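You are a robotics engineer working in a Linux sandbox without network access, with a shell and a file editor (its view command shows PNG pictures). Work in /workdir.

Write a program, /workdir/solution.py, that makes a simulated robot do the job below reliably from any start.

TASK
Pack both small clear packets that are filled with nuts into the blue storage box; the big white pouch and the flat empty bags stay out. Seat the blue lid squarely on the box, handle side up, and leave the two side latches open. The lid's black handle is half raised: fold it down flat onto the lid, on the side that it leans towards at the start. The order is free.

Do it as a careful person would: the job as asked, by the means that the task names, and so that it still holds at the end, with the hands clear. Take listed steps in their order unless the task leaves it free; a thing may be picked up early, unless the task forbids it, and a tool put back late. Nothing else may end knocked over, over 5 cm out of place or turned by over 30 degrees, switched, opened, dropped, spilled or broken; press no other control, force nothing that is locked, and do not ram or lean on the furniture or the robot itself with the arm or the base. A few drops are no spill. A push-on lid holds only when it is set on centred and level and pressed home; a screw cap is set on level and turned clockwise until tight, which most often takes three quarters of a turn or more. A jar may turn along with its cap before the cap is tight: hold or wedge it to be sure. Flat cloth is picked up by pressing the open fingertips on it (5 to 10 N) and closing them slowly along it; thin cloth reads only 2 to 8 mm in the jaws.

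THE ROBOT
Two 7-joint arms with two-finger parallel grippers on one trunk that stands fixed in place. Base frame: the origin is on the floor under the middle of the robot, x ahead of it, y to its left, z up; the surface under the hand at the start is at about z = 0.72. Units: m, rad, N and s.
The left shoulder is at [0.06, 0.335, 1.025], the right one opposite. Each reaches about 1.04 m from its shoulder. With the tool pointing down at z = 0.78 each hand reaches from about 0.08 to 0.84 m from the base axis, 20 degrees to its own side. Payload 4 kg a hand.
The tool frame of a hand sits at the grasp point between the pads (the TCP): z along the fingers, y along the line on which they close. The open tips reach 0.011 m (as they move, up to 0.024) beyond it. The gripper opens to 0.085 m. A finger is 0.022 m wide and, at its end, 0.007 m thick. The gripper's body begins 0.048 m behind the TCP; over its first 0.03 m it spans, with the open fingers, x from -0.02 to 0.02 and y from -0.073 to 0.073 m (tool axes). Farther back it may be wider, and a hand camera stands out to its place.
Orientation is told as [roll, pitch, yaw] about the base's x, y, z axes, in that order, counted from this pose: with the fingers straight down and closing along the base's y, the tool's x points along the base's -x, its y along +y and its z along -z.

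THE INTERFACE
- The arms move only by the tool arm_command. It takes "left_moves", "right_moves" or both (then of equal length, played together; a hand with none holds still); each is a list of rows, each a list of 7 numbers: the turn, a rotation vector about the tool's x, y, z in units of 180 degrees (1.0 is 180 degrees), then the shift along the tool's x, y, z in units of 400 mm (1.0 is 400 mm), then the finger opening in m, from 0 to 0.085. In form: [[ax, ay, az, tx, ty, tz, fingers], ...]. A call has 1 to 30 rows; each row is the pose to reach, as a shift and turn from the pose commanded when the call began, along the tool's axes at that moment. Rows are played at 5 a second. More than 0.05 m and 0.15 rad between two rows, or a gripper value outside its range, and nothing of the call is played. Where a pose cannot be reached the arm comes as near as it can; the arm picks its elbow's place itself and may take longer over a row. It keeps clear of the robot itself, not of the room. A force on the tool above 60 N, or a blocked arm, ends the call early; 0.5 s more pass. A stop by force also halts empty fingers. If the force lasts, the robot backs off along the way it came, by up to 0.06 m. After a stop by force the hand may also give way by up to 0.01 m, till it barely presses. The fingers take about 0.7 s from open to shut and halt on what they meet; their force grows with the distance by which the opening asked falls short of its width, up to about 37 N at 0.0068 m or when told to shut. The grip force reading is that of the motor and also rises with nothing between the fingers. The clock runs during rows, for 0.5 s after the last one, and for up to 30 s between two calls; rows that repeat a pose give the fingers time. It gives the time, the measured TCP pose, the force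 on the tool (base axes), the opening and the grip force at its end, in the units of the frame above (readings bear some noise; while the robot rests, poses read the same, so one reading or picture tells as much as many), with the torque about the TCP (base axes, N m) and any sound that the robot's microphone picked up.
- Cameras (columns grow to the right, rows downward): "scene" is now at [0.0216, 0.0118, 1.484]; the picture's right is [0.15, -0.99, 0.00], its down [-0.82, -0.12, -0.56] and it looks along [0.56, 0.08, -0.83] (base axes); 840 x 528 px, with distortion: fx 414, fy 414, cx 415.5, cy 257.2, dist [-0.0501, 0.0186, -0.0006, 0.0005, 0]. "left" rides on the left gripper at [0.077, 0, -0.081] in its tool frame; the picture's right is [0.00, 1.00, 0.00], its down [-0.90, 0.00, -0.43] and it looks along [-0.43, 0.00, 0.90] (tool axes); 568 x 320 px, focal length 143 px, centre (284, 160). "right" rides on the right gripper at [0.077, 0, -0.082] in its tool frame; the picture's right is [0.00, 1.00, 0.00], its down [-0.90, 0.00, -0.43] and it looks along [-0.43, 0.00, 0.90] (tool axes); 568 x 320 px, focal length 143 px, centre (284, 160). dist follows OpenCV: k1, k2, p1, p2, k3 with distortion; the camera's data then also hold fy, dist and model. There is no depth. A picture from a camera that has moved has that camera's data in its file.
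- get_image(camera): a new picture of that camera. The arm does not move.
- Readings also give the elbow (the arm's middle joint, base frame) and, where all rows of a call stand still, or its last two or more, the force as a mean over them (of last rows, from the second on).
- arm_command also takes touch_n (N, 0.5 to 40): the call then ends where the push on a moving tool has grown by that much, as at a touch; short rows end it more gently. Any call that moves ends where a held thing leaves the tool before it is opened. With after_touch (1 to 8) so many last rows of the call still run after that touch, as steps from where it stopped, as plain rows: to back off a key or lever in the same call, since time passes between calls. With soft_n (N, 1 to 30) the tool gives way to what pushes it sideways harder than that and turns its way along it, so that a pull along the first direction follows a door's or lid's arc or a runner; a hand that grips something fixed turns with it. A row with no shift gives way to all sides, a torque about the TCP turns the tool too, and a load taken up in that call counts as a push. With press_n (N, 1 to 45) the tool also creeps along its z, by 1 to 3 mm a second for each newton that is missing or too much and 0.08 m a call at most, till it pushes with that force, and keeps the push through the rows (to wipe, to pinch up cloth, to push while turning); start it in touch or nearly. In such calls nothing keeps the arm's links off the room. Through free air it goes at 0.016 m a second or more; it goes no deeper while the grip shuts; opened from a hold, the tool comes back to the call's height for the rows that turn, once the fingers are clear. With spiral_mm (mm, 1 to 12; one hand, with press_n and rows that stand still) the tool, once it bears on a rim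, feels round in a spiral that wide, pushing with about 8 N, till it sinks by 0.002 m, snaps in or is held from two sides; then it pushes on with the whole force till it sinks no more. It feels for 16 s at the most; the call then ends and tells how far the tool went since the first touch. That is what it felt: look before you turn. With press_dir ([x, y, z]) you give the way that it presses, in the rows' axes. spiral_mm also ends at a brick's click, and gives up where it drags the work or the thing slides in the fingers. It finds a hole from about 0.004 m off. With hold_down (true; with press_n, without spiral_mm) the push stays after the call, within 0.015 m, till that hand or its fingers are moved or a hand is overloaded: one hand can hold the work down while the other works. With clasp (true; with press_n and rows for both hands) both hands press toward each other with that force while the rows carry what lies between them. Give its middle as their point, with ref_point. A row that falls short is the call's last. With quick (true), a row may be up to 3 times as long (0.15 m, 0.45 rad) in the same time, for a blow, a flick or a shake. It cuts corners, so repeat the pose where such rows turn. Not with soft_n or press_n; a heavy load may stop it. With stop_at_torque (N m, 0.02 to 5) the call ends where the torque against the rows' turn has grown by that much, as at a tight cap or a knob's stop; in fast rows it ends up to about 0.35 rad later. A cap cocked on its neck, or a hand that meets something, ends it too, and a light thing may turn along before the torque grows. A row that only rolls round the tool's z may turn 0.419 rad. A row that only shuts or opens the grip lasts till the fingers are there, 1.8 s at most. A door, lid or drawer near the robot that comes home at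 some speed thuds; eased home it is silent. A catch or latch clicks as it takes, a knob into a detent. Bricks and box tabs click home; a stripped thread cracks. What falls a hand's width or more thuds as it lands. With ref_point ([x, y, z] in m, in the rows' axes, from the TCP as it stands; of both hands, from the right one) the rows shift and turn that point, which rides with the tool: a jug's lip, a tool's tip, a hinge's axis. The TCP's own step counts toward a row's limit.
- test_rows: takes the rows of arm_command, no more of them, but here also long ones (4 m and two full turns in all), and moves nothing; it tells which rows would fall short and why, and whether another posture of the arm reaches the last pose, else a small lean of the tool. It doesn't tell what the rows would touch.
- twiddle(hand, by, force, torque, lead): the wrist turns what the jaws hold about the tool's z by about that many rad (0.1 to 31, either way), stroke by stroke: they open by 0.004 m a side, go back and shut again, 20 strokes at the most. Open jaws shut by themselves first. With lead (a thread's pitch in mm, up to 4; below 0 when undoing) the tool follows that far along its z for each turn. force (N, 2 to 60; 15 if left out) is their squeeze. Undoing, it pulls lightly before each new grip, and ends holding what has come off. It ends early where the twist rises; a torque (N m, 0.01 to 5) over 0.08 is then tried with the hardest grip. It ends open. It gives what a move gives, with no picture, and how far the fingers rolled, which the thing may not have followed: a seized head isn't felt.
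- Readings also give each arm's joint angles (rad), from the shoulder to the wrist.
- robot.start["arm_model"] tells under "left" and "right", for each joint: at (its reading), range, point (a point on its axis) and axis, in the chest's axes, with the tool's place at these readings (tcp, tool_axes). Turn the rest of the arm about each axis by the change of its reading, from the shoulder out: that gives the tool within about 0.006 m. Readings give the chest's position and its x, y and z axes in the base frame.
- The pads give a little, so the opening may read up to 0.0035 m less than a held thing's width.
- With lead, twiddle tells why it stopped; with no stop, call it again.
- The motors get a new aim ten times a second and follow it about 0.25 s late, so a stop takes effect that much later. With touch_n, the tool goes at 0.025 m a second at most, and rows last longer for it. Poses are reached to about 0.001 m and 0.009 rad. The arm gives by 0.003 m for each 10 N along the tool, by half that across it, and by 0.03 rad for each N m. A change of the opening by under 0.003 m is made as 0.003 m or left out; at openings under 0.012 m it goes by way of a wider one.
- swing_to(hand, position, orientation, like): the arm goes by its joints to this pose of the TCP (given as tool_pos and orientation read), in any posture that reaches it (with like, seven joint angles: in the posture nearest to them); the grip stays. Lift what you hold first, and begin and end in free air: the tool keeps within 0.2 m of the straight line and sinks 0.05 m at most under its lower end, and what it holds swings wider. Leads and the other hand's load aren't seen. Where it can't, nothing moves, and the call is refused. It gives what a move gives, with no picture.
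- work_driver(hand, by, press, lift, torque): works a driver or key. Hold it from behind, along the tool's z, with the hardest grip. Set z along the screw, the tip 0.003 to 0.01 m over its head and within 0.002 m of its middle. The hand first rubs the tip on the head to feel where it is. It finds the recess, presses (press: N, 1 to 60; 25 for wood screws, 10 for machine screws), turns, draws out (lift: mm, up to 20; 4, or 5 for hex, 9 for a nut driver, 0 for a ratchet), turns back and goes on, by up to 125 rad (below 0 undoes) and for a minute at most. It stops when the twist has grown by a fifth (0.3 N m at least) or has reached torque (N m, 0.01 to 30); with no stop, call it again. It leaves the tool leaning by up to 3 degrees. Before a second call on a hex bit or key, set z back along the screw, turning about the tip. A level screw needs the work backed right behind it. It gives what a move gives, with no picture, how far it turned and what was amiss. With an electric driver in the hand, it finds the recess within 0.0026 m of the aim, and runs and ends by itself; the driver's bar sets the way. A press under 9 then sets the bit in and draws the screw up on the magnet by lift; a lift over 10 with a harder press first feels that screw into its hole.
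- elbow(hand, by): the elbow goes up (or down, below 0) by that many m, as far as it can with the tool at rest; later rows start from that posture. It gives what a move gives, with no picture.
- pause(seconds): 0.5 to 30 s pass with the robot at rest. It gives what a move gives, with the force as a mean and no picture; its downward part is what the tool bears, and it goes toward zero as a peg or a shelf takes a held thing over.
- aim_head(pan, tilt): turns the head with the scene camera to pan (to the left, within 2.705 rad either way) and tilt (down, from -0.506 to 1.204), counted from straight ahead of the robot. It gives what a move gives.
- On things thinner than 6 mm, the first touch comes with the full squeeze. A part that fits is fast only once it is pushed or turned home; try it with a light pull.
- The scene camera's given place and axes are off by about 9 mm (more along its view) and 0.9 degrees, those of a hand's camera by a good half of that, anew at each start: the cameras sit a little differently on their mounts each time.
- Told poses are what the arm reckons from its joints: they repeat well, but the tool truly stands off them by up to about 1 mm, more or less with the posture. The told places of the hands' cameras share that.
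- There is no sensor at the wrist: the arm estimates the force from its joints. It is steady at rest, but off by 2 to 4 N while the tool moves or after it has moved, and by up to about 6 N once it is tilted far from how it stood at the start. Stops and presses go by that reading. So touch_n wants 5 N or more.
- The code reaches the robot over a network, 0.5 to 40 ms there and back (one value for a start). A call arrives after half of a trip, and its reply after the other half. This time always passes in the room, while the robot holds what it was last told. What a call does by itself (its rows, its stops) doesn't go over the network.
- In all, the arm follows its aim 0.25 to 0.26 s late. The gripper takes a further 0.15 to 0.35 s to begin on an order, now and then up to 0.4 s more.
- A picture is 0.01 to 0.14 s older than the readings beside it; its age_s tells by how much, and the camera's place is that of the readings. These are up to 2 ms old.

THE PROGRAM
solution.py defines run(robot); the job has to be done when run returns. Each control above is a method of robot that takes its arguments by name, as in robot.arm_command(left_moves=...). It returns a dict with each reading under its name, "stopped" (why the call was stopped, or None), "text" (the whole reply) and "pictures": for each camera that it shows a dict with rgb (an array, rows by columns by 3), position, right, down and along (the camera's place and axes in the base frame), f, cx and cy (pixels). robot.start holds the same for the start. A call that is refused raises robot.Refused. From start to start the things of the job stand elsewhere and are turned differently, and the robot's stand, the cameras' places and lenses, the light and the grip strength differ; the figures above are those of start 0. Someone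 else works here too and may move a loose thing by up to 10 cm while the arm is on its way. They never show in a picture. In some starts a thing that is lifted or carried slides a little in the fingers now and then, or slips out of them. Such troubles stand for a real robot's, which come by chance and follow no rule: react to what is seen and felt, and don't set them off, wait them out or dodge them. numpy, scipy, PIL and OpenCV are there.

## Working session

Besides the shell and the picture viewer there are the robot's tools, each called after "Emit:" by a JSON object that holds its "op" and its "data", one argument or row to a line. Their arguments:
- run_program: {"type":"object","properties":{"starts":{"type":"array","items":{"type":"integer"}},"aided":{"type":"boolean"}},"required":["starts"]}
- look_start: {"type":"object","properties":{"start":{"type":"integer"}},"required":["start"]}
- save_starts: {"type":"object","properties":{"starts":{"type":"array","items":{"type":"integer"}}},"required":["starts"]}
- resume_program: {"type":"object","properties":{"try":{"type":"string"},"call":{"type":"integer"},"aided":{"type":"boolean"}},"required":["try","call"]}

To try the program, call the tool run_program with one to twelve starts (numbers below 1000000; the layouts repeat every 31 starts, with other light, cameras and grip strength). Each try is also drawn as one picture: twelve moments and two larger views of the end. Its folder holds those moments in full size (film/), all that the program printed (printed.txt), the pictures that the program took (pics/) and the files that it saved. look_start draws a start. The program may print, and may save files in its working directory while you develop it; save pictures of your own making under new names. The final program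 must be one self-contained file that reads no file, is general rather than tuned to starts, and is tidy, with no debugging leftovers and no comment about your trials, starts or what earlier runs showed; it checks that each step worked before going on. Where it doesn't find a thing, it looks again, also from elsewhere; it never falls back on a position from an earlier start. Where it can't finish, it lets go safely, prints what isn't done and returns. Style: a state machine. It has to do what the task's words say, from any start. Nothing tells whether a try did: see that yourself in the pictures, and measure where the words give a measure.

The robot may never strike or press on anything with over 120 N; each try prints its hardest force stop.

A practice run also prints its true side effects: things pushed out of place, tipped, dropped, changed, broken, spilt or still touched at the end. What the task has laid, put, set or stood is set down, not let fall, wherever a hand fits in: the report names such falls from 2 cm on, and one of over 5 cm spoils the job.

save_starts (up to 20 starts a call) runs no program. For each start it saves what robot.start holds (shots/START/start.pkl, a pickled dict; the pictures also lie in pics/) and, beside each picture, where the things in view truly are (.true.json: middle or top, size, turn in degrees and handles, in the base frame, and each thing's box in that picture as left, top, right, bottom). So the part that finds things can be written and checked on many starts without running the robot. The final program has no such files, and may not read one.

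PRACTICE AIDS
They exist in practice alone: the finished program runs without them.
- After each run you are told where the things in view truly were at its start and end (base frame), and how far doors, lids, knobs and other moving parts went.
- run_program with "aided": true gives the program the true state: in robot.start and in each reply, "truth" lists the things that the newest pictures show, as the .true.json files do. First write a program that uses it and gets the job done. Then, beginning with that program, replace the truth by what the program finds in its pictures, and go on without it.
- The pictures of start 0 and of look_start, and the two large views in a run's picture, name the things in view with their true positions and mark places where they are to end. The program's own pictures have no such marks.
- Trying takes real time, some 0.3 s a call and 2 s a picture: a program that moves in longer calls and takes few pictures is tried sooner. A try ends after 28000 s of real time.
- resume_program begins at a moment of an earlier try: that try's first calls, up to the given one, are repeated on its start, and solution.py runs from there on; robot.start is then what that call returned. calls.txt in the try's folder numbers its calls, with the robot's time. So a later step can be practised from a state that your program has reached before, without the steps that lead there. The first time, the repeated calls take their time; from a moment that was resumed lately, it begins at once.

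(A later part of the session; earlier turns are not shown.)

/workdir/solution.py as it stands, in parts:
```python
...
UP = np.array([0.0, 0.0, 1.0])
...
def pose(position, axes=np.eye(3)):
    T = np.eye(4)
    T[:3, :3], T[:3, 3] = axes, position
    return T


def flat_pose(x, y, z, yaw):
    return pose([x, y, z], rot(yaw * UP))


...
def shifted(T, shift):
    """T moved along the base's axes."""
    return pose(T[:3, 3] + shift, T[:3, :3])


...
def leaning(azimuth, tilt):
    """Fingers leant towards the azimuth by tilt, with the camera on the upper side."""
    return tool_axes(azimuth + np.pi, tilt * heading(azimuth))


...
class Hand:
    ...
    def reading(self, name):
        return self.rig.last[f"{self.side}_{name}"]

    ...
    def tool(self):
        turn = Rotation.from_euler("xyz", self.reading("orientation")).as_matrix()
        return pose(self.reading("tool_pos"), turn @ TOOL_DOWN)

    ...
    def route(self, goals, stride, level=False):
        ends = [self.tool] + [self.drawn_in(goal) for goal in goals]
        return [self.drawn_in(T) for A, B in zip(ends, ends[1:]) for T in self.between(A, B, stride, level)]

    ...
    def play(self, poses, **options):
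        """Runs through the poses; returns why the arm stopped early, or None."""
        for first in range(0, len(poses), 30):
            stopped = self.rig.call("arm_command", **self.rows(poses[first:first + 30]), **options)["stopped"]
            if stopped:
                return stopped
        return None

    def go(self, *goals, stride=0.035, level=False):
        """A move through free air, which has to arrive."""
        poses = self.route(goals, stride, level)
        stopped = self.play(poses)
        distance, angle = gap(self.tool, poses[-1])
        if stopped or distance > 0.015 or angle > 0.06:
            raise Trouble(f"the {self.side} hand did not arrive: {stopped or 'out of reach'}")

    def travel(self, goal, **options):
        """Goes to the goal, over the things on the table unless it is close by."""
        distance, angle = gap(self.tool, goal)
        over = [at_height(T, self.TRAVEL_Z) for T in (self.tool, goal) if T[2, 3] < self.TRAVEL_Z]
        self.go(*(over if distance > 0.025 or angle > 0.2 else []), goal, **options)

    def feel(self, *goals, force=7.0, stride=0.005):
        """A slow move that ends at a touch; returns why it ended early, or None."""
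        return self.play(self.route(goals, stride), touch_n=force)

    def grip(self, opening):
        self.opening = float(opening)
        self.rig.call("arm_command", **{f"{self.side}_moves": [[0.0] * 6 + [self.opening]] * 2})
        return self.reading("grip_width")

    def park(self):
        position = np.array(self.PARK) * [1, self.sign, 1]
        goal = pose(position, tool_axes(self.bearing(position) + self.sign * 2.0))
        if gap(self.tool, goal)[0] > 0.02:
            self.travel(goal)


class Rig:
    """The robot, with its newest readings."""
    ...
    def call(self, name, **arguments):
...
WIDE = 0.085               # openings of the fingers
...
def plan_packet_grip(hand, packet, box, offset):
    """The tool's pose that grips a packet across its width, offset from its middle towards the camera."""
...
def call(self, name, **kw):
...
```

```bash
cd /workdir && cut -c1-220 runs/010_start3/log.txt; echo; cut -c1-200 runs/010_start5/log.txt | head -20
```

```text
#1 t=1 SURVEY handle None/54.8 [[0.651, 0.139, 0.75], [0.325, 0.156, 0.73]]
   #4 scene lid sup 1.00 (0.877 -0.199 0.7197 y9.4 t0.1) err -3.3 1.9 -0.3 y0.4
   #4 scene box sup 0.91 (0.891 0.097 0.7199 y90.2 t0.0) err 2.4 2.8 -0.1 y0.2
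   #4 find_packets [('(0.322 0.158 0.7400 y165.0 t0.0)', 0.99), ('(0.660 0.144 0.7400 y0.0 t0.0)', 0.81), ('(0.820 0.488 0.7400 y150.0 t0.0)', 0.41)]
#4 t=10 PICK_PACKET handle 55/54.8 [[0.651, 0.139, 0.75], [0.325, 0.156, 0.73]]
   #6 left box sup 0.84 (0.886 0.094 0.7199 y90.5 t0.0) err -3.0 -0.1 -0.1 y0.5
   #8 left box sup 0.87 (0.888 0.094 0.7199 y90.5 t0.0) err -1.0 0.5 -0.1 y0.5
   #10 find_packets [('(0.332 0.156 0.7400 y165.0 t0.0)', 0.81), ('(0.278 0.170 0.7400 y165.0 t0.0)', 0.34)]
   #13 left (0.359 0.148 0.7308 y-14.9 t0.1) F=[-0.2 -0.1  1.9] w=0.0853 g=0.2 stop=stopped in row 10 (left hand): the force on the tool changed by as much as was asked; the commanded pose now l
   #15 left (0.359 0.149 0.7454 y-14.9 t0.2) F=[-0.2  0.1 -1.5] w=0.0302 g=0.5 stop=None
   #18 left (0.358 0.149 0.9499 y-14.9 t0.2) F=[ 0.   0.8 -2.2] w=0.0119 g=0.9 stop=None
   release fall 0.016 (0.921 0.091 0.7802 y-16.2 t35.0) held [-0.028  0.     0.016]
#18 t=39 PACK_PACKET handle 55/54.8 [[0.651, 0.139, 0.75], [0.348, 0.153, 0.893]]
   #20 left box sup 0.54 (0.888 0.094 0.7200 y90.5 t0.0) err -0.9 0.5 0.0 y0.5
PACK_PACKET: the packet was lost on the way
#21 t=45 RECOVER handle 55/54.8 [[0.651, 0.139, 0.751], [0.647, 0.123, 0.771]]
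#23 t=47 SURVEY handle 55/54.8 [[0.651, 0.139, 0.751], [0.647, 0.123, 0.771]]
   #25 scene lid sup 1.00 (0.880 -0.202 0.7200 y9.5 t0.2) err 0.2 -1.0 -0.0 y0.5
   #25 scene box sup 0.92 (0.888 0.094 0.7200 y90.5 t0.0) err -0.9 0.5 0.0 y0.5
   #25 find_packets [('(0.672 0.132 0.7400 y112.5 t0.0)', 0.68), ('(0.816 0.486 0.7400 y150.0 t0.0)', 0.41)]
#25 t=52 PICK_PACKET handle 55/54.8 [[0.651, 0.139, 0.751], [0.647, 0.123, 0.771]]
   #27 find_packets [('(0.660 0.132 0.7400 y45.0 t0.0)', 0.59)]
   #29 left (0.683 0.151 0.7834 y45.2 t0.9) F=[-0.3 -1.7  9.3] w=0.0860 g=1.0 stop=None
   #30 left (0.686 0.149 0.7817 y45.2 t2.1) F=[ 0.3 -1.5  1.9] w=0.0857 g=0.4 stop=stopped in row 4 (left hand): the force on the tool changed by as much as was asked; the commanded pose now li
PICK_PACKET: the hand met something above the packet
#30 t=67 RECOVER handle 55/54.8 [[0.654, 0.138, 0.757], [0.653, 0.123, 0.777]]
#30 t=67 SURVEY handle 55/54.8 [[0.654, 0.138, 0.757], [0.653, 0.123, 0.777]]
   #32 scene lid sup 1.00 (0.880 -0.202 0.7200 y9.5 t0.3) err 0.1 -1.3 0.0 y0.5
   #32 scene box sup 0.91 (0.888 0.094 0.7200 y90.5 t0.1) err -0.9 0.5 -0.0 y0.5
   #32 find_packets [('(0.676 0.132 0.7400 y120.0 t0.0)', 0.65), ('(0.816 0.486 0.7400 y150.0 t0.0)', 0.4)]
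#32 t=73 PICK_PACKET handle 55/54.8 [[0.653, 0.137, 0.752], [0.65, 0.123, 0.772]]
   #34 find_packets [('(0.658 0.128 0.7400 y45.0 t0.0)', 0.58)]
   #36 left (0.680 0.146 0.7834 y45.0 t0.7) F=[ 0.4 -0.4  8.3] w=0.0860 g=1.2 stop=None
   #37 left (0.677 0.148 0.7504 y44.9 t0.3) F=[-0.4  0.1  1.1] w=0.0853 g=0.1 stop=stopped in row 9 (left hand): the force on the tool changed by as much as was asked; the commanded pose now li
PICK_PACKET: the packet did not come along
#42 t=96 RECOVER handle 55/54.8 [[0.611, 0.145, 0.734], [0.615, 0.127, 0.75]]
#44 t=98 SURVEY handle 55/54.8 [[0.611, 0.145, 0.734], [0.615, 0.127, 0.75]]
   #46 scene lid sup 0.99 (0.880 -0.202 0.7201 y9.5 t0.3) err -0.0 -1.5 0.1 y0.5
   #46 scene box sup 0.90 (0.888 0.094 0.7200 y90.5 t0.1) err -0.9 0.5 -0.0 y0.5
   #46 find_packets [('(0.620 0.128 0.7400 y60.0 t0.0)', 0.68), ('(0.816 0.486 0.7400 y150.0 t0.0)', 0.42)]
#46 t=102 PICK_PACKET handle 55/54.8 [[0.611, 0.145, 0.734], [0.615, 0.127, 0.75]]
   #48 find_packets [('(0.608 0.146 0.7400 y157.5 t0.0)', 0.68)]
   #50 find_packets [('(0.612 0.128 0.7400 y60.0 t0.0)', 0.65)]
   #53 left (0.598 0.103 0.7752 y-120.2 t0.9) F=[ 1.1 -0.7  0.9] w=0.0857 g=0.0 stop=stopped in row 4 (left hand): the force on the tool changed by as much as was asked; the commanded pose now li
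PICK_PACKET: the hand met something above the packet
#53 t=122 RECOVER handle 55/54.8 [[0.602, 0.153, 0.747], [0.609, 0.132, 0.758]]
#53 t=122 SURVEY handle 55/54.8 [[0.602, 0.153, 0.747], [0.609, 0.132, 0.758]]
   #55 scene lid sup 1.00 (0.880 -0.203 0.7202 y9.5 t0.4) err 0.0 -1.6 0.2 y0.5
   #55 scene box sup 0.91 (0.888 0.094 0.7200 y90.5 t0.1) err -0.9 0.5 -0.0 y0.5
   #55 find_packets [('(0.614 0.140 0.7400 y52.5 t0.0)', 0.65), ('(0.816 0.486 0.7400 y150.0 t0.0)', 0.42)]
#55 t=127 PICK_PACKET handle 55/54.8 [[0.603, 0.153, 0.734], [0.605, 0.135, 0.75]]
   #57 find_packets [('(0.602 0.134 0.7400 y60.0 t0.0)', 0.7)]
   #61 left (0.589 0.110 0.7747 y-120.0 t0.4) F=[ 0.4 -0.8  0.5] w=0.0853 g=0.1 stop=stopped in row 3 (left hand): the force on the tool changed by as much as was asked; the commanded pose now li
PICK_PACKET: the hand met something above the packet
#61 t=145 RECOVER handle 55/54.8 [[0.596, 0.161, 0.735], [0.596, 0.143, 0.75]]
#61 t=145 SURVEY handle 55/54.8 [[0.596, 0.161, 0.735], [0.596, 0.143, 0.75]]
   #63 scene lid sup 0.99 (0.880 -0.203 0.7202 y9.5 t0.4) err -0.1 -1.7 0.2 y0.5
   #63 scene box sup 0.92 (0.888 0.094 0.7200 y90.5 t0.1) err -0.9 0.5 -0.0 y0.5
   #63 find_packets [('(0.588 0.160 0.7400 y142.5 t0.0)', 0.71), ('(0.814 0.484 0.7400 y150.0 t0.0)', 0.42)]
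#63 t=150 PICK_PACKET handle 55/54.8 [[0.596, 0.161, 0.735], [0.596, 0.142, 0.75]]
   #65 find_packets [('(0.598 0.144 0.7400 y37.5 t0.0)', 0.59)]
   #67 left (0.621 0.161 0.7774 y37.4 t0.4) F=[-1.   0.   0.5] w=0.0853 g=0.3 stop=None
   #68 left (0.621 0.161 0.7383 y37.4 t0.3) F=[ 0.7 -1.1  1. ] w=0.0853 g=0.2 stop=stopped in row 10 (left hand): the force on the tool changed by as much as was asked; the commanded pose now l
   #70 left (0.621 0.160 0.7550 y37.9 t0.3) F=[ 0.3 -0.9  3.4] w=0.0313 g=1.6 stop=None
PICK_PACKET: the packet did not come along
#73 t=173 RECOVER handle 55/54.8 [[0.585, 0.165, 0.734], [0.571, 0.147, 0.749]]
#75 t=174 SURVEY handle 55/54.8 [[0.585, 0.165, 0.734], [0.571, 0.147, 0.749]]
   #77 scene lid sup 1.00 (0.880 -0.203 0.7202 y9.5 t0.5) err -0.1 -1.8 0.2 y0.5
   #77 scene box sup 0.91 (0.888 0.094 0.7200 y90.5 t0.1) err -0.9 0.5 -0.0 y0.5
   #77 find_packets [('(0.566 0.146 0.7400 y30.0 t0.0)', 0.64), ('(0.814 0.484 0.7400 y150.0 t0.0)', 0.42)]
#77 t=179 PICK_PACKET handle 55/54.8 [[0.585, 0.165, 0.734], [0.571, 0.147, 0.749]]
   #79 find_packets [('(0.554 0.156 0.7400 y112.5 t0.0)', 0.72)]
   #81 left (0.565 0.129 0.7803 y-67.4 t0.2) F=[ 0.  -1.   6.5] w=0.0857 g=0.5 stop=None
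   #82 left (0.565 0.129 0.7802 y-67.3 t0.1) F=[-0.4  0.7  3.8] w=0.0853 g=0.0 stop=stopped in row 3 (left hand): the force on the tool changed by as much as was asked; the commanded pose now li
PICK_PACKET: the hand met something above the packet
#82 t=193 GIVE_UP handle 55/54.8 [[0.59, 0.168, 0.751], [0.572, 0.148, 0.757]]
Not done: 2 packet(s) not packed, lid not seated, handle not folded

#1 t=1 SURVEY handle None/54.8 [[0.651, 0.189, 0.75], [0.425, 0.001, 0.73]]
   #4 scene lid sup 1.00 (0.979 -0.159 0.7204 y-9.8 t0.6) err -1.0 -5.7 0.4 y-0.8
   #4 scene box sup 1.00 (0.980 0.121 0.7200 y-3.7 t0.0) err 8.9 -6.9 -0.0 y-0.7
   #4 find_packets [('(0.422 0.000 0.7400 y15.0 t0.0)', 0.99), ('(0.666 0.188 0.7400 y0.0 t0.0)', 0.78), ('(0.832 0.534 0.7400 y150.0 t0.0)', 0.31)]
#4 t=10 PICK_PACKET handle 56/54.8 [[0.651, 0.189, 0.75], [0.425, 0.001, 0.73]]
   #6 left box sup 0.94 (0.977 0.123 0.7199 y-3.3 t0.0) err 5.9 -5.1 -0.1 y-0.3
   #8 left box sup 0.77 (0.971 0.127 0.7196 y-3.1 t0.1) err 0.0 -1.0 -0.4 y-0.1
PICK_PACKET: the hand cannot reach into the box
#8 t=22 RECOVER handle 56/54.8 [[0.651, 0.189, 0.75], [0.425, 0.001, 0.73]]
#8 t=22 SURVEY handle 56/54.8 [[0.651, 0.189, 0.75], [0.425, 0.001, 0.73]]
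   #10 scene lid sup 1.00 (0.976 -0.154 0.7206 y-9.3 t0.7) err -4.1 -1.5 0.6 y-0.3
   #10 scene box sup 1.00 (0.971 0.127 0.7196 y-3.1 t0.1) err 0.1 -1.0 -0.4 y-0.1
   #10 find_packets [('(0.416 0.002 0.7400 y15.0 t0.0)', 0.98), ('(0.658 0.192 0.7400 y0.0 t0.0)', 0.79), ('(0.816 0.538 0.7400 y150.0 t0.0)', 0.31)]
#10 t=27 PICK_PACKET handle 56/54.8 [[0.651, 0.189, 0.75], [0.425, 0.001, 0.73]]
PICK_PACKET: the hand cannot reach into the box
#10 t=27 RECOVER handle 56/54.8 [[0.651, 0.189, 0.75], [0.425, 0.001, 0.73]]
#10 t=27 SURVEY handle 56/54.8 [[0.651, 0.189, 0.75], [0.425, 0.001, 0.73]]
   #11 scene lid sup 1.00 (0.976 -0.154 0.7209 y-9.3 t0.7) err -4.4 -1.5 0.9 y-0.3
   #11 scene box sup 1.00 (0.971 0.127 0.7195 y-3.1 t0.1) err 0.1 -1.0 -0.5 y-0.1
   #11 find_packets [('(0.416 0.002 0.7400 y15.0 t0.0)', 0.99), ('(0.658 0.192 0.7400 y0.0 t0.0)', 0.81)]
```

View /workdir/runs/010_start3/film.png

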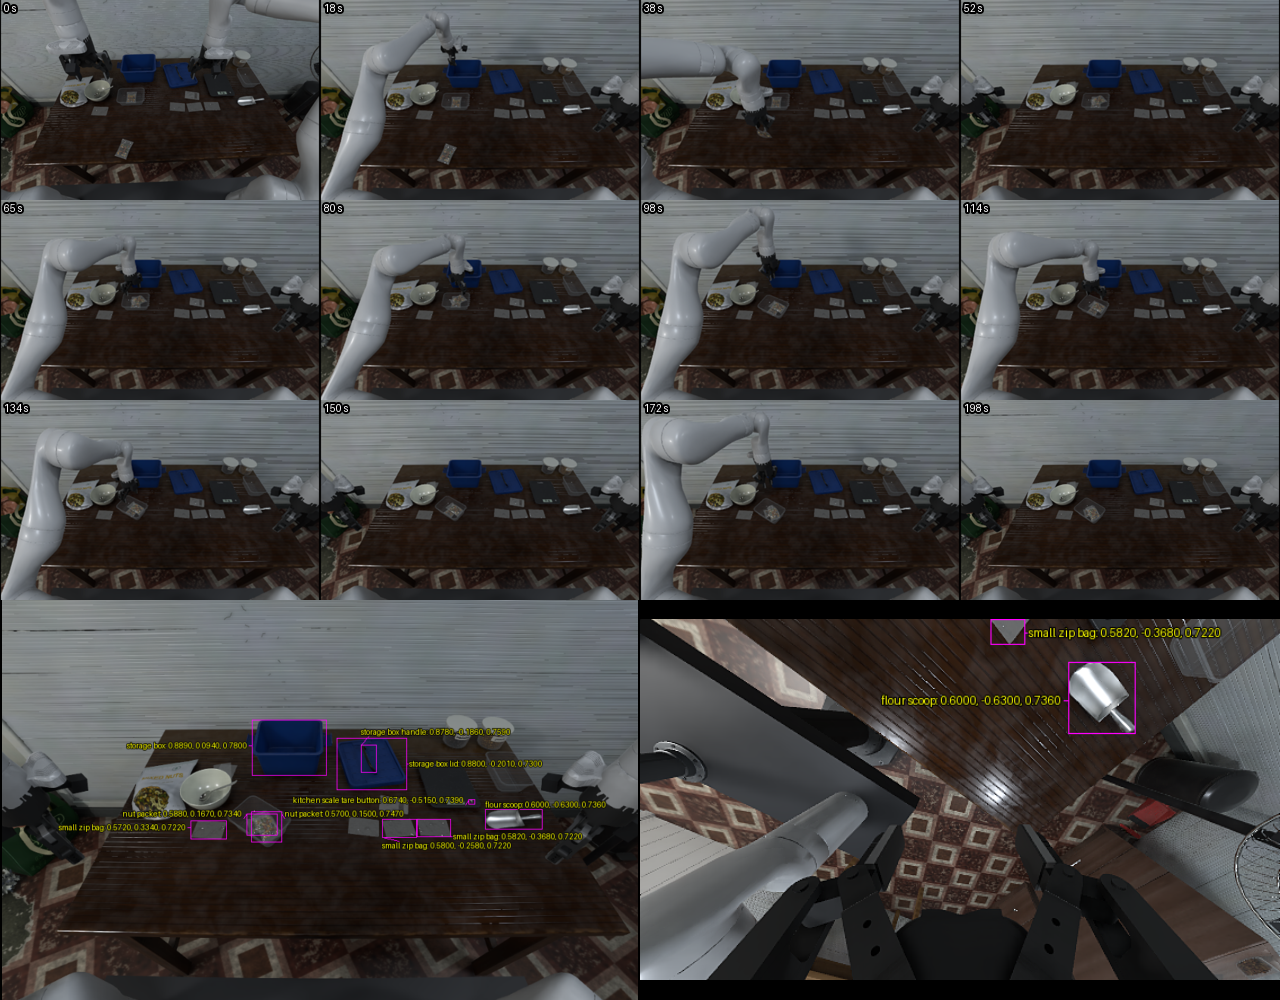

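```bash
cd /workdir && ls runs; for f in dev/base.py dev/ex2.py dev/ex3.py; do echo "== $f"; cat $f; done; for d in runs/002* runs/003*; do echo == $d; head -c 2500 $d/printed.txt; done
```

```text
003_start0
004_start24
005_start24
006_start24
007_start1
007_start13
007_start17
007_start29
007_start4
007_start5
008_start24
009_start24
010_start10
010_start29
010_start3
010_start5
== dev/base.py
import numpy as np, cv2, pickle, time
from scipy.spatial.transform import Rotation as Rot
DOWN = np.diag([-1.0, 1.0, -1.0])
def unit(v):
    v=np.asarray(v,float); return v/np.linalg.norm(v)
def rot(v): return cv2.Rodrigues(np.asarray(v,float))[0]
def rotvec(R): return Rot.from_matrix(R).as_rotvec()
def rz(a): return rot([0,0,a])
def from_rpy(o): return Rot.from_euler('xyz',o).as_matrix()@DOWN
def to_rpy(R): return Rot.from_matrix(R@DOWN.T).as_euler('xyz')
def tool_R(yaw,tilt=0.,az=0.):
    """tool turned by yaw, then leaned so that fingers point towards azimuth az"""
    return rot(tilt*np.array([np.sin(az),-np.cos(az),0]))@rz(yaw)@DOWN
class Hand:
    def __init__(s,bot,side): s.b=bot; s.side=side; s.open=0.085; s.sync()
    def sync(s):
        r=s.b.last; s.p=np.array(r[s.side+'_tool_pos']); s.R=from_rpy(r[s.side+'_orientation'])
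    def rows(s,poses):
        return [[*(rotvec(s.R.T@R)/np.pi),*(s.R.T@(p-s.p)/0.4),o] for p,R,o in poses]
    def line(s,p,R=None,o=None,step=0.045,turn=0.14,**kw):
        p=np.array(p,float); R=s.R if R is None else R; o=s.open if o is None else o
        w=rotvec(s.R.T@R); n=int(max(1,np.ceil(np.linalg.norm(p-s.p)/step),np.ceil(np.linalg.norm(w)/turn)))
        poses=[(s.p+(p-s.p)*k/n,s.R@rot(w*k/n),o) for k in range(1,n+1)]
        return s.play(poses,**kw)
    def play(s,poses,**kw):
        for i in range(0,len(poses),30):
            ch=poses[i:i+30]
            r=s.b.call('arm_command',**{s.side+'_moves':[[float(x) for x in row] for row in s.rows(ch)]},**kw)
            s.p,s.R,s.open=ch[-1]
            mp=np.array(r[s.side+'_tool_pos']); mR=from_rpy(r[s.side+'_orientation'])
            e=np.linalg.norm(mp-s.p); ea=np.linalg.norm(rotvec(mR.T@s.R))
            print(s.side,'t',r['t'],'p',mp,'err %.4f %.4f'%(e,ea),'F',r[s.side+'_contact_force'],'w',r[s.side+'_grip_width'],r[s.side+'_grasp_force'],'q',r[s.side+'_joint angles'],r['stopped'])
            if r['stopped'] or e>0.008: s.sync(); break
        return r
    def swing(s,p,R,like=None):
        kw={} if like is None else {'like':[float(x) for x in like]}
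        r=s.b.call('swing_to',hand=s.side,position=[float(x) for x in p],orientation=[float(x) for x in to_rpy(R)],**kw)
        print(s.side,'swing t',r['t'],r[s.side+'_tool_pos'],r[s.side+'_joint angles'],r['stopped'])
        s.sync(); return r
class Bot:
    def __init__(s,robot):
        s.r=robot; s.last=robot.start; s.L=Hand(s,'left'); s.Rr=Hand(s,'right'); s.n=0
    def call(s,name,**kw):
        r=getattr(s.r,name)(**kw)
        if 'left_tool_pos' in r: s.last=r
        return r
    def pic(s,cam,tag=None):
        r=s.r.get_image(camera=cam); p=r['pictures'][cam]
        pickle.dump({'pic':p,'truth':r.get('truth'),'last':{k:v for k,v in s.last.items() if k!='pictures'},'cam':cam},open('v%02d_%s.pkl'%(s.n,tag or cam),'wb')); s.n+=1
        return r
== dev/ex2.py
def show(b,names=('storage box','storage box lid','storage box handle'),cam='scene'):
    r=b.pic(cam); T={}
    for t in r['truth']['things'] if isinstance(r['truth'],dict) else r['truth']:
        if t['name'] in names:
            T[t['name']]=t; print('    T',t['name'],t['centre'],t.get('yaw',''),t.get('tilt',''),t.get('foot_top_z',''),t.get('now',''),t.get('pivot',''),t.get('handles',''))
    return T
def run(robot):
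    b=Bot(robot); L,R=b.L,b.Rr
    b.call('aim_head',pan=0.0,tilt=0.8)
    L.line([0.45,0.45,1.0],tool_R(0.3))
    R.line([0.45,-0.40,1.0],tool_R(-0.3))
    T=show(b)
    lid=T['storage box lid']; box=T['storage box']; h=T['storage box handle']
    g=np.array(h['handles'][0]); a=np.array(h['axis']); a=unit(a)
    z=np.array([np.sin(0.55)*np.cos(0.45),np.sin(0.55)*np.sin(0.45),-np.cos(0.55)])
    y=unit(np.cross(a,z)); x=np.cross(y,z)
    if x[2]<0: x,y=-x,-y
    G=np.c_[x,y,z]; print(G,to_rpy(G))
    R.swing(g-0.05*z+[0,0,0.15],G)
    R.line(g-0.06*z,G,0.035); b.pic('right')
    R.line(g-0.006*z,G,0.035); b.pic('right')
    R.line(R.p,G,0.0); show(b)
    R.line(R.p+[0,0,0.03],step=0.015); show(b); b.pic('right')
    print(b.call('pause',seconds=1)['right_contact_force'])
    R.line(R.p+[0,0,0.14]); T=show(b)
    lid=T['storage box lid']
    dy=np.radians((box['yaw']-lid['yaw']+90)%180-90)
    c=np.array(lid['centre']); off=rz(dy)@(R.p-c); G2=rz(dy)@R.R
    tgt=np.array([*box['centre'][:2],0.865])+off
    R.line(tgt+[0,0,0.02],G2); show(b)
    L.line([0.55,0.40,0.92],tool_R(-0.5,0.3,-0.5)); b.pic('left'); b.pic('right')
    for d in [(0,0),(0.002,0),(0.004,0),(0.006,0),(0,0.003),(0,0.005),(0,0)]:
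        print('== offset',d)
        R.line(tgt+[*d,0],G2)
        R.line(tgt+[*d,-0.04],G2,step=0.004,touch_n=6); show(b); b.pic('left')
        if d==(0,0): b.pic('right')
        R.line(R.p+[0,0,0.02])
    R.line(tgt+[*d,-0.04],G2,step=0.004,touch_n=6)
    R.line(R.p,None,0.03); R.line(R.p-0.05*R.R[:,2]); show(b); b.pic('right'); b.pic('left')
== dev/ex3.py
def show(b,names=('storage box','nut packet','clear tub'),cam='scene'):
    r=b.pic(cam); T=[]
    for t in r['truth']['things'] if isinstance(r['truth'],dict) else r['truth']:
        if t['name'] in names:
            T.append(t); print('    T',t['name'],t['centre'],t.get('yaw',''),t.get('tilt',''),t.get('foot_top_z',''))
    return T
def run(robot):
    b=Bot(robot); L,R=b.L,b.Rr
    b.call('aim_head',pan=0.0,tilt=0.85)
    R.line([0.45,-0.2,0.93],tool_R(0))
    L.swing([0.45,0.0,0.98],tool_R(np.pi/2,1.15,-np.pi/2)); b.pic('left')
    R.line(R.p,None,0.06); b.pic('left')
    R.line(R.p,tool_R(-np.pi/2),0.085); b.pic('left')
    R.line(R.p,None,0.06); b.pic('left')
    R.line(R.p,None,0.03); b.pic('left')
    R.line(R.p,None,0.0); b.pic('left')
    R.line([0.45,-0.45,1.0],tool_R(-0.3))
    L.swing([0.55,0.139,0.95],tool_R(0))
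    L.line([0.601,0.139,0.85]); b.pic('left')
    L.line([0.601,0.139,0.756]); b.pic('left')
    for o in [0.07,0.066,0.063,0.06,0.057,0.054,0.05]:
        L.line(L.p,None,o)
    b.pic('left')
    L.line(L.p+[0,0,0.03],step=0.01); show(b)
    L.line(L.p+[0,0,0.12]); show(b); b.pic('left')
    L.line([0.751,0.139,0.9],tool_R(0,0.15,0)); b.pic('left')
    L.line([0.765,0.139,0.77],tool_R(0,0.05,0),touch_n=6); b.pic('left')
    L.line([0.765,0.139,0.73],step=0.005,touch_n=6); show(b,cam='left')
    L.line(L.p,None,0.075); L.line(L.p+[0,0,0.17]); show(b,cam='left')
    L.line([0.315,0.118,0.9],tool_R(0),0.085)
    L.line([0.315,0.118,0.76]); b.pic('left')
    L.line([0.315,0.118,0.72],step=0.005,touch_n=6)
    L.line(L.p+[0,0,0.009]); L.line(L.p,None,0.0); show(b,cam='left')
    L.line(L.p+[0,0,0.03],step=0.01); show(b,cam='left')
    L.line(L.p-[0,0,0.03],step=0.01); L.line(L.p,None,0.085); L.line(L.p+[0,0,0.1]); show(b,cam='left')
== runs/002*
== runs/003_start0
dict_keys(['stopped', 'text', 't', 'left_tool_pos', 'left_orientation', 'left_contact_force', 'left_torque', 'left_grip_width', 'left_grasp_force', 'left_joint angles', 'left_elbow', 'right_tool_pos', 'right_orientation', 'right_contact_force', 'right_torque', 'right_grip_width', 'right_grasp_force', 'right_joint angles', 'right_elbow', 'chest position', 'chest axes', 'head pan, tilt', 'truth', 'pictures', 'arm_model'])
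[{'name': 'nut packet', 'centre': [0.601, 0.139, 0.75], 'size': [0.065, 0.095, 0.02], 'yaw': -90.0, 'tilt': 0, 'foot_top_z': [0.74, 0.76]}, {'name': 'storage box', 'centre': [0.859, 0.115, 0.78], 'size': [0.237, 0.199, 0.12], 'yaw': -164.0, 'tilt': 0, 'foot_top_z': [0.72, 0.84]}, {'name': 'nut packet', 'centre': [0.399, 0.131, 0.73], 'size': [0.065, 0.095, 0.02], 'yaw': 177.0, 'tilt': 0, 'foot_top_z': [0.72, 0.74]}, {'name': 'storage box lid', 'centre': [0.737, -0.182, 0.732], 'size': [0.248, 0.21, 0.02], 'yaw': 148.0, 'tilt': 1, 'foot_top_z': [0.72, 0.743]}, {'name': 'storage box handle', 'centre': [0.729, -0.195, 0.761], 'handles': [[0.726, -0.2, 0.768]], 'moves': 'turns', 'axis': [-0.85, 0.53, 0.0], 'pivot': [0.737, -0.182, 0.738], 'now': 54.8, 'shut_open': [0.0, 180.0]}, {'name': 'clear tub', 'centre': [0.601, 0.139, 0.747], 'size': [0.171, 0.119, 0.055], 'yaw': -90.0, 'tilt': 0, 'foot_top_z': [0.72, 0.775]}, {'name': 'right box latch', 'centre': [0.731, 0.078, 0.82], 'handles': [[0.716, 0.074, 0.819]], 'moves': 'turns', 'axis': [0.28, -0.96, 0.0], 'pivot': [0.743, 0.082, 0.823], 'now': 80.0, 'shut_open': [0.0, 80.0]}, {'name': 'small zip bag', 'centre': [0.53, -0.258, 0.722], 'corners': [[0.566, -0.305, 0.722], [0.558, -0.21, 0.722], [0.493, -0.216, 0.722], [0.502, -0.31, 0.722]], 'top_z': 0.723}, {'name': 'small zip bag', 'centre': [0.535, -0.148, 0.722], 'corners': [[0.574, -0.108, 0.722], [0.509, -0.099, 0.722], [0.496, -0.193, 0.722], [0.561, -0.202, 0.722]], 'top_z': 0.723}]
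right t 2.7 p [ 0.6199 -0.2001  0.9506] err 0.0006 0.0000 F [0.8, 0.0, 0.5] w 0.0852 0.1 q [-0.112, 0.819, -0.75, 1.122, 0.531, 1.384, 2.574] None []
t: 2.7
left_tool_pos: [0.4418, 0.1276, 1.1212]
left_orientation: [0.0, -0.004, 0.0]
left_contact_force: [0.1, 0.3, 0.1]
left_torque: [-0.06, -0.01, -0.01]
left_grip_width: 0.0852
left_grasp_force: 0.0
left_joint angles: [0.08, 0.34, -0.611, 1.267, 0.194, 1.59, 2.482]
left_elbow: [0.197, 0.3249, 1.423]
right_tool_pos: [0.6199, -0.2001, 0.9506]
right_orientation: [0.002, 0.0, -0.002]
right_contact_force: [0.8, 0.0,head: cannot open 'runs/002*/printed.txt' for reading: No such file or directory
```

```bash
cd /workdir && ls runs/010_start3/pics | head -40; ls runs/010_start3/film; cat dev/mont.py; cat dev/lib.py
```

```text
000_left.json
000_left.png
000_right.json
000_right.png
000_scene.json
000_scene.png
005_scene.json
005_scene.png
008_left.json
008_left.png
010_left.json
010_left.png
013_left.json
013_left.png
026_left.json
026_left.png
032_scene.json
032_scene.png
035_left.json
035_left.png
042_scene.json
042_scene.png
045_left.json
045_left.png
060_scene.json
060_scene.png
063_left.json
063_left.png
066_left.json
066_left.png
072_scene.json
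072_scene.png
074_left.json
074_left.png
083_scene.json
083_scene.png
085_left.json
085_left.png
099_scene.json
099_scene.png
00_0s.png
01_18s.png
02_38s.png
03_52s.png
04_65s.png
05_80s.png
06_98s.png
07_114s.png
08_134s.png
09_150s.png
10_172s.png
11_198s.png
import sys,cv2,numpy as np
# usage: mont.py out cols scale [crop x0,y0,x1,y1|-] files...
out,cols,sc,crop=sys.argv[1],int(sys.argv[2]),float(sys.argv[3]),sys.argv[4]
ims=[]
for f in sys.argv[5:]:
    im=cv2.imread(f)
    if crop!='-':
        x0,y0,x1,y1=map(int,crop.split(',')); im=im[y0:y1,x0:x1]
    im=(255*(im/255.)**0.65).astype(np.uint8)
    im=cv2.resize(im,None,fx=sc,fy=sc,interpolation=cv2.INTER_CUBIC)
    cv2.putText(im,'/'.join(f.split('/')[-3::2]),(3,12),0,0.4,(0,255,255),1)
    ims.append(im)
h=max(i.shape[0] for i in ims); w=max(i.shape[1] for i in ims)
rows=-(-len(ims)//cols); M=np.zeros((h*rows,w*cols,3),np.uint8)
for k,i in enumerate(ims): M[k//cols*h:k//cols*h+i.shape[0],k%cols*w:k%cols*w+i.shape[1]]=i
cv2.imwrite(out,M)
import glob,pickle,sys,time
_src=''.join(open(f).read() for f in sorted(glob.glob('/workdir/src/[0-9]*.py')))
exec(compile(_src,'sol','exec'))
np.set_printoptions(precision=4,suppress=True,linewidth=160)
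def load(f):
    v=pickle.load(open(f,'rb')); p=Picture(v['cam'],v['pic'],white_balance(cv2.imread(f.rsplit('/',1)[0]+'/pics/000_%s.png'%v['cam'])[...,::-1])); t=v.get('truth') or []
    p.truth=t['things'] if isinstance(t,dict) else t; p.last=v.get('last'); p.file=f; return p
def true_pose(truth,name):
    T={t['name']:t for t in truth}
    if name=='box':
        t=T['storage box']; return flat_pose(*t['centre'][:2],TABLE_Z,np.radians(t['yaw']))
    t=T['storage box lid']; return flat_pose(*t['centre'][:2],t['centre'][2]-0.01,np.radians(t['yaw']))
def bgr(p,scale=1):
    im=(255*(np.clip(p.rgb if hasattr(p,'rgb') else p,0,255)/255.)**0.65).astype(np.uint8)[...,::-1]
    return cv2.resize(im,None,fx=scale,fy=scale,interpolation=cv2.INTER_CUBIC)
def dots(im,uv,scale,col=(0,255,255),r=1):
    for u,v in uv:
        if abs(u)<5000 and abs(v)<5000: cv2.circle(im,(int((u+.5)*scale),int((v+.5)*scale)),r,col,-1)
def overlay(im,p,shape,T,scale,col=(0,255,255)):
    own,_=shape.silhouette((inverse(T)@p.view)[:3,3]); dots(im,p.project(apply(T,own)),scale,col)
def mosaic(ims,cols):
    h=max(i.shape[0] for i in ims); w=max(i.shape[1] for i in ims); M=np.zeros((h*-(-len(ims)//cols),w*cols,3),np.uint8)
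    for k,i in enumerate(ims): M[k//cols*h:k//cols*h+i.shape[0],k%cols*w:k%cols*w+i.shape[1]]=i
    return M
def err(T,G):
    return '%5.1f %5.1f %5.1f yaw %5.1f tilt %4.1f'%(*(1000*(T[:3,3]-G[:3,3])),np.degrees(wrap(yaw_of(T)-yaw_of(G),np.pi)),np.degrees(tilt_of(T)))
import json
def loadpng(f):
    d=json.load(open(f[:-4]+'.json')); d['rgb']=cv2.imread(f)[...,::-1]; cam=f[:-4].rsplit('_',1)[1]
    p=Picture(cam,d,white_balance(cv2.imread(f.rsplit('/',1)[0]+'/000_%s.png'%cam)[...,::-1])); p.file=f; return p
class FakeRobot:
    def __init__(self,s): self.start=pickle.load(open(f'/workdir/shots/{s}/start.pkl','rb')); self.truth=json.load(open(f'/workdir/shots/{s}/pics/000_scene.true.json'))['things']
```

```bash
cd /workdir && grep -h "w 0.0[0-7]" runs/006*/printed.txt | cut -c1-130 | head -30; cat > dev/ex6.py <<'EOF'

np.set_printoptions(precision=4, suppress=True, linewidth=170)
def things(r):
    t = r['truth']; return t['things'] if isinstance(t, dict) else t
def run(robot):
    rig = Rig(robot); L, R = rig.hands
    rig.call("aim_head", pan=0.0, tilt=0.95)
    L.park(); R.park()
    def pk(cam='scene'):
        r = rig.call('get_image', camera=cam)
        ts = [t for t in things(r) if t['name'] == 'nut packet' and t['centre'][0] < 0.55]
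        for t in ts: print('     pk', {k: v for k, v in t.items() if k != 'name'})
        return ts[0] if ts else None
    def st(tag): print(tag, np.round(L.tool[:3, 3], 4), 'w', L.reading('grip_width'), 'g', L.reading('grasp_force'), 'F', L.reading('contact_force'), rig.last['stopped'])
    t = pk()
    c = np.array(t['centre'])
    # side camera
    R.travel(pose([c[0] + 0.02, c[1] - 0.2, 0.80], leaning(np.pi / 2, 1.0)))
    for offset, seq in ((0.0, (0.06, 0.05, 0.04, 0.03, 0.02, 0.012, 0.0)), (0.02, (0.0,)), (0.028, (0.0,))):
        t = pk('right') or pk()
        P = flat_pose(*t['centre'][:2], 0.727, np.radians(t['yaw'] + 90))
        G = plan_packet_grip(L, P, flat_pose(0.9, 0.1, 0.72, 0), offset)
        L.opening = WIDE
        L.travel(shifted(G, 0.05 * UP)); L.go(shifted(G, 0.002 * UP), stride=0.01); st('down')
        for o in seq:
            L.grip(o); st('  grip %.3f' % o)
            if o in (0.04, 0.02, 0.0): pk('right')
        base = L.tool
        print(L.play(L.route([shifted(base, 0.05 * UP)], 0.01))); st('up'); pk('right'); rig.call('get_image', camera='left')
        rig.call('pause', seconds=5); st('paused'); pk('right')
        print(L.play(L.route([shifted(base, [0.08, 0, 0.05]), shifted(base, [0, 0, 0.05])] * 3, 0.04))); st('shaken'); pk('right')
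        L.feel(base); L.grip(WIDE); L.go(shifted(L.tool, 0.06 * UP)); pk('right')
EOF
cat src/[1-6]*.py dev/ex6.py > solution.py
```

```text
left t 11.9 p [0.3151 0.1179 0.7439] err 0.0002 0.0028 F [-2.5, 0.7, -0.8] w 0.0505 0.4 q [0.532, 0.672, -0.213, 2.236, 0.496, 0.2
left t 12.7 p [0.3149 0.1185 0.7619] err 0.0005 0.0020 F [-0.4, 0.6, -4.0] w 0.0505 0.5 q [0.494, 0.625, -0.262, 2.232, 0.475, 0.3
left t 13.4 p [0.3153 0.1185 0.7438] err 0.0006 0.0028 F [-1.3, 0.5, -2.6] w 0.0505 0.9 q [0.525, 0.672, -0.218, 2.236, 0.504, 0.2
left t 14.7 p [0.3154 0.1185 0.7441] err 0.0006 0.0028 F [-1.5, 0.6, -2.6] w 0.0385 1.4 q [0.525, 0.672, -0.218, 2.238, 0.504, 0.2
left t 15.4 p [0.3145 0.1174 0.7617] err 0.0008 0.0020 F [-1.1, 0.0, -3.0] w 0.038 0.9 q [0.492, 0.627, -0.269, 2.231, 0.483, 0.33
left t 16.2 p [0.3151 0.1176 0.744 ] err 0.0004 0.0036 F [-0.5, 0.7, -2.0] w 0.0385 0.9 q [0.524, 0.674, -0.223, 2.234, 0.511, 0.2
left t 17.3 p [0.3156 0.1173 0.7454] err 0.0017 0.0041 F [-1.1, -2.0, 0.9] w 0.0288 2.2 q [0.52, 0.668, -0.227, 2.236, 0.511, 0.28
left t 18.0 p [0.3144 0.1178 0.7617] err 0.0007 0.0028 F [-2.5, 0.7, -0.8] w 0.0285 1.1 q [0.485, 0.627, -0.276, 2.231, 0.492, 0.3
left t 18.8 p [0.3151 0.1171 0.7456] err 0.0018 0.0030 F [-2.0, 0.9, 2.2] w 0.0288 1.4 q [0.517, 0.67, -0.232, 2.236, 0.52, 0.286,
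left t 20.4 p [0.3156 0.1172 0.7458] err 0.0021 0.0040 F [-2.6, 0.0, 1.3] w 0.0245 2.5 q [0.522, 0.668, -0.229, 2.234, 0.522, 0.28
left t 21.1 p [0.3146 0.1183 0.7619] err 0.0005 0.0054 F [-3.2, 1.3, -2.0] w 0.024 0.9 q [0.487, 0.628, -0.278, 2.229, 0.499, 0.34
left t 21.8 p [0.3153 0.1181 0.7458] err 0.0018 0.0050 F [-0.2, 1.9, 5.0] w 0.0245 1.4 q [0.518, 0.67, -0.234, 2.234, 0.529, 0.291
left t 27.4 p [0.3141 0.1184 0.7454] err 0.0017 0.0054 F [-0.9, 1.8, 2.2] w 0.018 2.0 q [0.503, 0.672, -0.25, 2.241, 0.559, 0.286,
left t 28.1 p [0.3146 0.1185 0.7618] err 0.0007 0.0054 F [0.2, 0.7, -1.6] w 0.018 0.7 q [0.464, 0.63, -0.3, 2.232, 0.536, 0.344, 1
left t 28.8 p [0.3152 0.1183 0.7448] err 0.0009 0.0062 F [-0.9, 1.1, -1.2] w 0.018 1.8 q [0.499, 0.674, -0.253, 2.238, 0.567, 0.28
left t 30.4 p [0.3153 0.1183 0.7444] err 0.0006 0.0062 F [-0.7, 0.2, 0.0] w 0.0092 2.5 q [0.501, 0.675, -0.251, 2.238, 0.567, 0.28
left t 31.1 p [0.3147 0.1184 0.7624] err 0.0006 0.0058 F [1.6, 2.2, -2.0] w 0.0088 2.6 q [0.459, 0.63, -0.307, 2.232, 0.543, 0.347
left t 31.9 p [0.3151 0.1183 0.7443] err 0.0004 0.0057 F [0.4, 2.1, -1.1] w 0.0088 2.1 q [0.496, 0.675, -0.257, 2.236, 0.576, 0.29
left t 42.8 p [0.6007 0.1392 0.7693] err 0.0009 0.0020 F [-0.9, -0.1, -0.7] w 0.0205 0.0 q [0.113, 0.967, -0.428, 1.346, 0.436, 0.
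left t 43.8 p [0.6001 0.1394 0.8284] err 0.0015 0.0028 F [-1.7, 1.4, -0.7] w 0.0205 0.0 q [0.098, 0.883, -0.464, 1.311, 0.407, 1.0
left t 45.5 p [0.601  0.139  0.9082] err 0.0010 0.0020 F [0.5, 3.3, -2.2] w 0.0205 0.0 q [0.087, 0.796, -0.503, 1.21, 0.37, 1.225,
left t 46.8 p [0.7641 0.1381 0.8886] err 0.0019 0.0077 F [1.4, 1.2, 0.8] w 0.0205 0.0 q [0.166, 1.072, -0.438, 0.674, 0.473, 1.276
left t 48.2 p [0.7639 0.1388 0.7994] err 0.0013 0.0047 F [-1.3, 2.8, -1.3] w 0.0205 0.1 q [0.199, 1.306, -0.436, 0.403, 0.445, 1.4
left t 51.6 p [0.7644 0.1383 0.7501] err 0.0009 0.0047 F [-0.8, 2.5, -0.7] w 0.0205 0.1 q [0.194, 1.358, -0.428, 0.445, 0.449, 1.3
left t 53.0 p [0.7643 0.1383 0.7499] err 0.0010 0.0047 F [-0.2, 2.9, -0.5] w 0.07 0.0 q [0.194, 1.358, -0.428, 0.445, 0.449, 1.333
left t 54.3 p [0.7642 0.1382 0.8996] err 0.0012 0.0040 F [0.1, 1.0, -3.1] w 0.07 0.1 q [0.171, 1.058, -0.428, 0.668, 0.463, 1.285,
```

Emit:
{"op": "run_program", "data": {
  "starts": [3],
  "aided": true
}}

```text
start 3: the program crashed; ended at 56 s after 30 calls; force stops 0; side effects: none; picture: runs/011_start3/film.png
truly, at the start (base frame, m): nut packet middle [0.651, 0.139, 0.75], turned -90.0 degrees; storage box middle [0.889, 0.094, 0.78], turned -90.0 degrees; nut packet middle [0.325, 0.156, 0.73], turned -109.0 degrees; storage box lid middle [0.88, -0.201, 0.73], turned 9.0 degrees; storage box handle middle [0.878, -0.186, 0.759], turned to 54.8 degrees (shut 0.0, open 180.0); small zip bag middle [0.58, -0.258, 0.722]; small zip bag middle [0.585, -0.148, 0.722]; small zip bag middle [0.582, -0.368, 0.722]; torn zip bag middle [0.675, -0.258, 0.722]
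truly, at the end (base frame, m): nut packet middle [0.651, 0.139, 0.75], turned -90.0 degrees; storage box middle [0.889, 0.094, 0.78], turned -90.0 degrees; nut packet middle [0.328, 0.153, 0.733]; storage box lid middle [0.88, -0.201, 0.73], turned 9.0 degrees; storage box handle middle [0.878, -0.186, 0.759], turned to 54.8 degrees (shut 0.0, open 180.0); small zip bag middle [0.585, -0.148, 0.722]; small zip bag middle [0.572, 0.334, 0.722]; small zip bag middle [0.58, -0.258, 0.722]; clear tub middle [0.651, 0.139, 0.747], turned -90.0 degrees; torn zip bag middle [0.675, -0.258, 0.722]; small zip bag middle [0.582, -0.368, 0.722]; spoon middle [0.696, 0.32, 0.769], turned 94.0 degrees; bowl middle [0.694, 0.353, 0.756], turned -90.0 degrees
truly, parts that move: storage box handle turns from 0 (shut) to 180 (open) degrees: 54.8 at the start, 54.8 to 54.8 on the way, 54.8 at the end; kitchen scale tare button slides from 0 (shut) to 2 (open) mm: -0 at the start, -0 to -0 on the way, -0 at the end
 0.0 F [0.0, 0.0, 1.1] None
  grip 0.060 [0.3251 0.1569 0.7448] w 0.0605 g 0.1 F [0.2, -0.7, 0.8] None
  grip 0.050 [0.3251 0.1569 0.7449] w 0.0504 g 0.6 F [0.0, -0.7, 1.0] None
  grip 0.040 [0.325  0.1569 0.745 ] w 0.0385 g 1.6 F [0.2, -0.6, 0.9] None
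     pk {'centre': [0.325, 0.157, 0.729], 'corners': [[0.377, 0.173, 0.727], [0.293, 0.202, 0.73], [0.273, 0.14, 0.729], [0.356, 0.112, 0.727]], 'top_z': 0.742}
  grip 0.030 [0.325  0.1569 0.7451] w 0.0288 g 0.9 F [0.1, -0.6, 1.1] None
  grip 0.020 [0.325  0.1569 0.7452] w 0.0191 g 1.5 F [0.0, -0.6, 1.4] None
     pk {'centre': [0.325, 0.156, 0.73], 'corners': [[0.372, 0.17, 0.724], [0.299, 0.199, 0.728], [0.278, 0.14, 0.726], [0.351, 0.116, 0.723]], 'top_z': 0.748}
  grip 0.012 [0.3261 0.1566 0.7461] w 0.0115 g 1.1 F [-0.2, -0.2, 2.2] None
  grip 0.000 [0.3259 0.1564 0.7461] w 0.0047 g 15.9 F [0.0, 0.2, 3.4] None
     pk {'centre': [0.326, 0.156, 0.731], 'corners': [[0.37, 0.165, 0.723], [0.309, 0.194, 0.726], [0.284, 0.144, 0.724], [0.349, 0.122, 0.721]], 'top_z': 0.752}
None
up [0.3257 0.1567 0.7958] w 0.0047 g 15.9 F [-0.4, -0.9, -1.7] None
     pk {'centre': [0.326, 0.157, 0.78], 'corners': [[0.369, 0.164, 0.772], [0.31, 0.195, 0.776], [0.283, 0.146, 0.772], [0.358, 0.127, 0.781]], 'top_z': 0.802}
paused [0.3254 0.1567 0.7954] w 0.0047 g 15.5 F [-0.1, -1.1, -1.5] None
     pk {'centre': [0.326, 0.156, 0.779], 'corners': [[0.371, 0.161, 0.77], [0.312, 0.195, 0.775], [0.282, 0.148, 0.772], [0.355, 0.125, 0.78]], 'top_z': 0.801}
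None
shaken [0.326  0.1569 0.796 ] w 0.0047 g 15.0 F [0.6, 0.4, -1.3] None
     pk {'centre': [0.327, 0.156, 0.779], 'corners': [[0.372, 0.16, 0.771], [0.313, 0.195, 0.775], [0.282, 0.148, 0.772], [0.355, 0.125, 0.78]], 'top_z': 0.801}
     pk {'centre': [0.328, 0.153, 0.733], 'corners': [[0.378, 0.159, 0.731], [0.31, 0.201, 0.736], [0.277, 0.148, 0.73], [0.348, 0.107, 0.727]], 'top_z': 0.75}
     pk {'centre': [0.328, 0.153, 0.733], 'corners': [[0.378, 0.159, 0.731], [0.31, 0.201, 0.736], [0.277, 0.148, 0.73], [0.348, 0.107, 0.727]], 'top_z': 0.75}
Traceback (most recent call last):
  File "solution.py", line 881, in run
    P = flat_pose(*t['centre'][:2], 0.727, np.radians(t['yaw'] + 90))
                                                      ~^^^^^^^
KeyError: 'yaw'
```

```bash
cd /workdir && ls runs/011_start3/pics/*.png; python dev/mont.py /tmp/m.png 3 0.9 - $(ls runs/011_start3/pics/*.png | tail -n +5)
```

```text
runs/011_start3/pics/000_left.png
runs/011_start3/pics/000_right.png
runs/011_start3/pics/000_scene.png
runs/011_start3/pics/005_scene.png
runs/011_start3/pics/007_right.png
runs/011_start3/pics/015_right.png
runs/011_start3/pics/018_right.png
runs/011_start3/pics/023_right.png
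runs/011_start3/pics/025_right.png
runs/011_start3/pics/026_left.png
runs/011_start3/pics/029_right.png
runs/011_start3/pics/031_right.png
runs/011_start3/pics/036_right.png
runs/011_start3/pics/037_right.png
```

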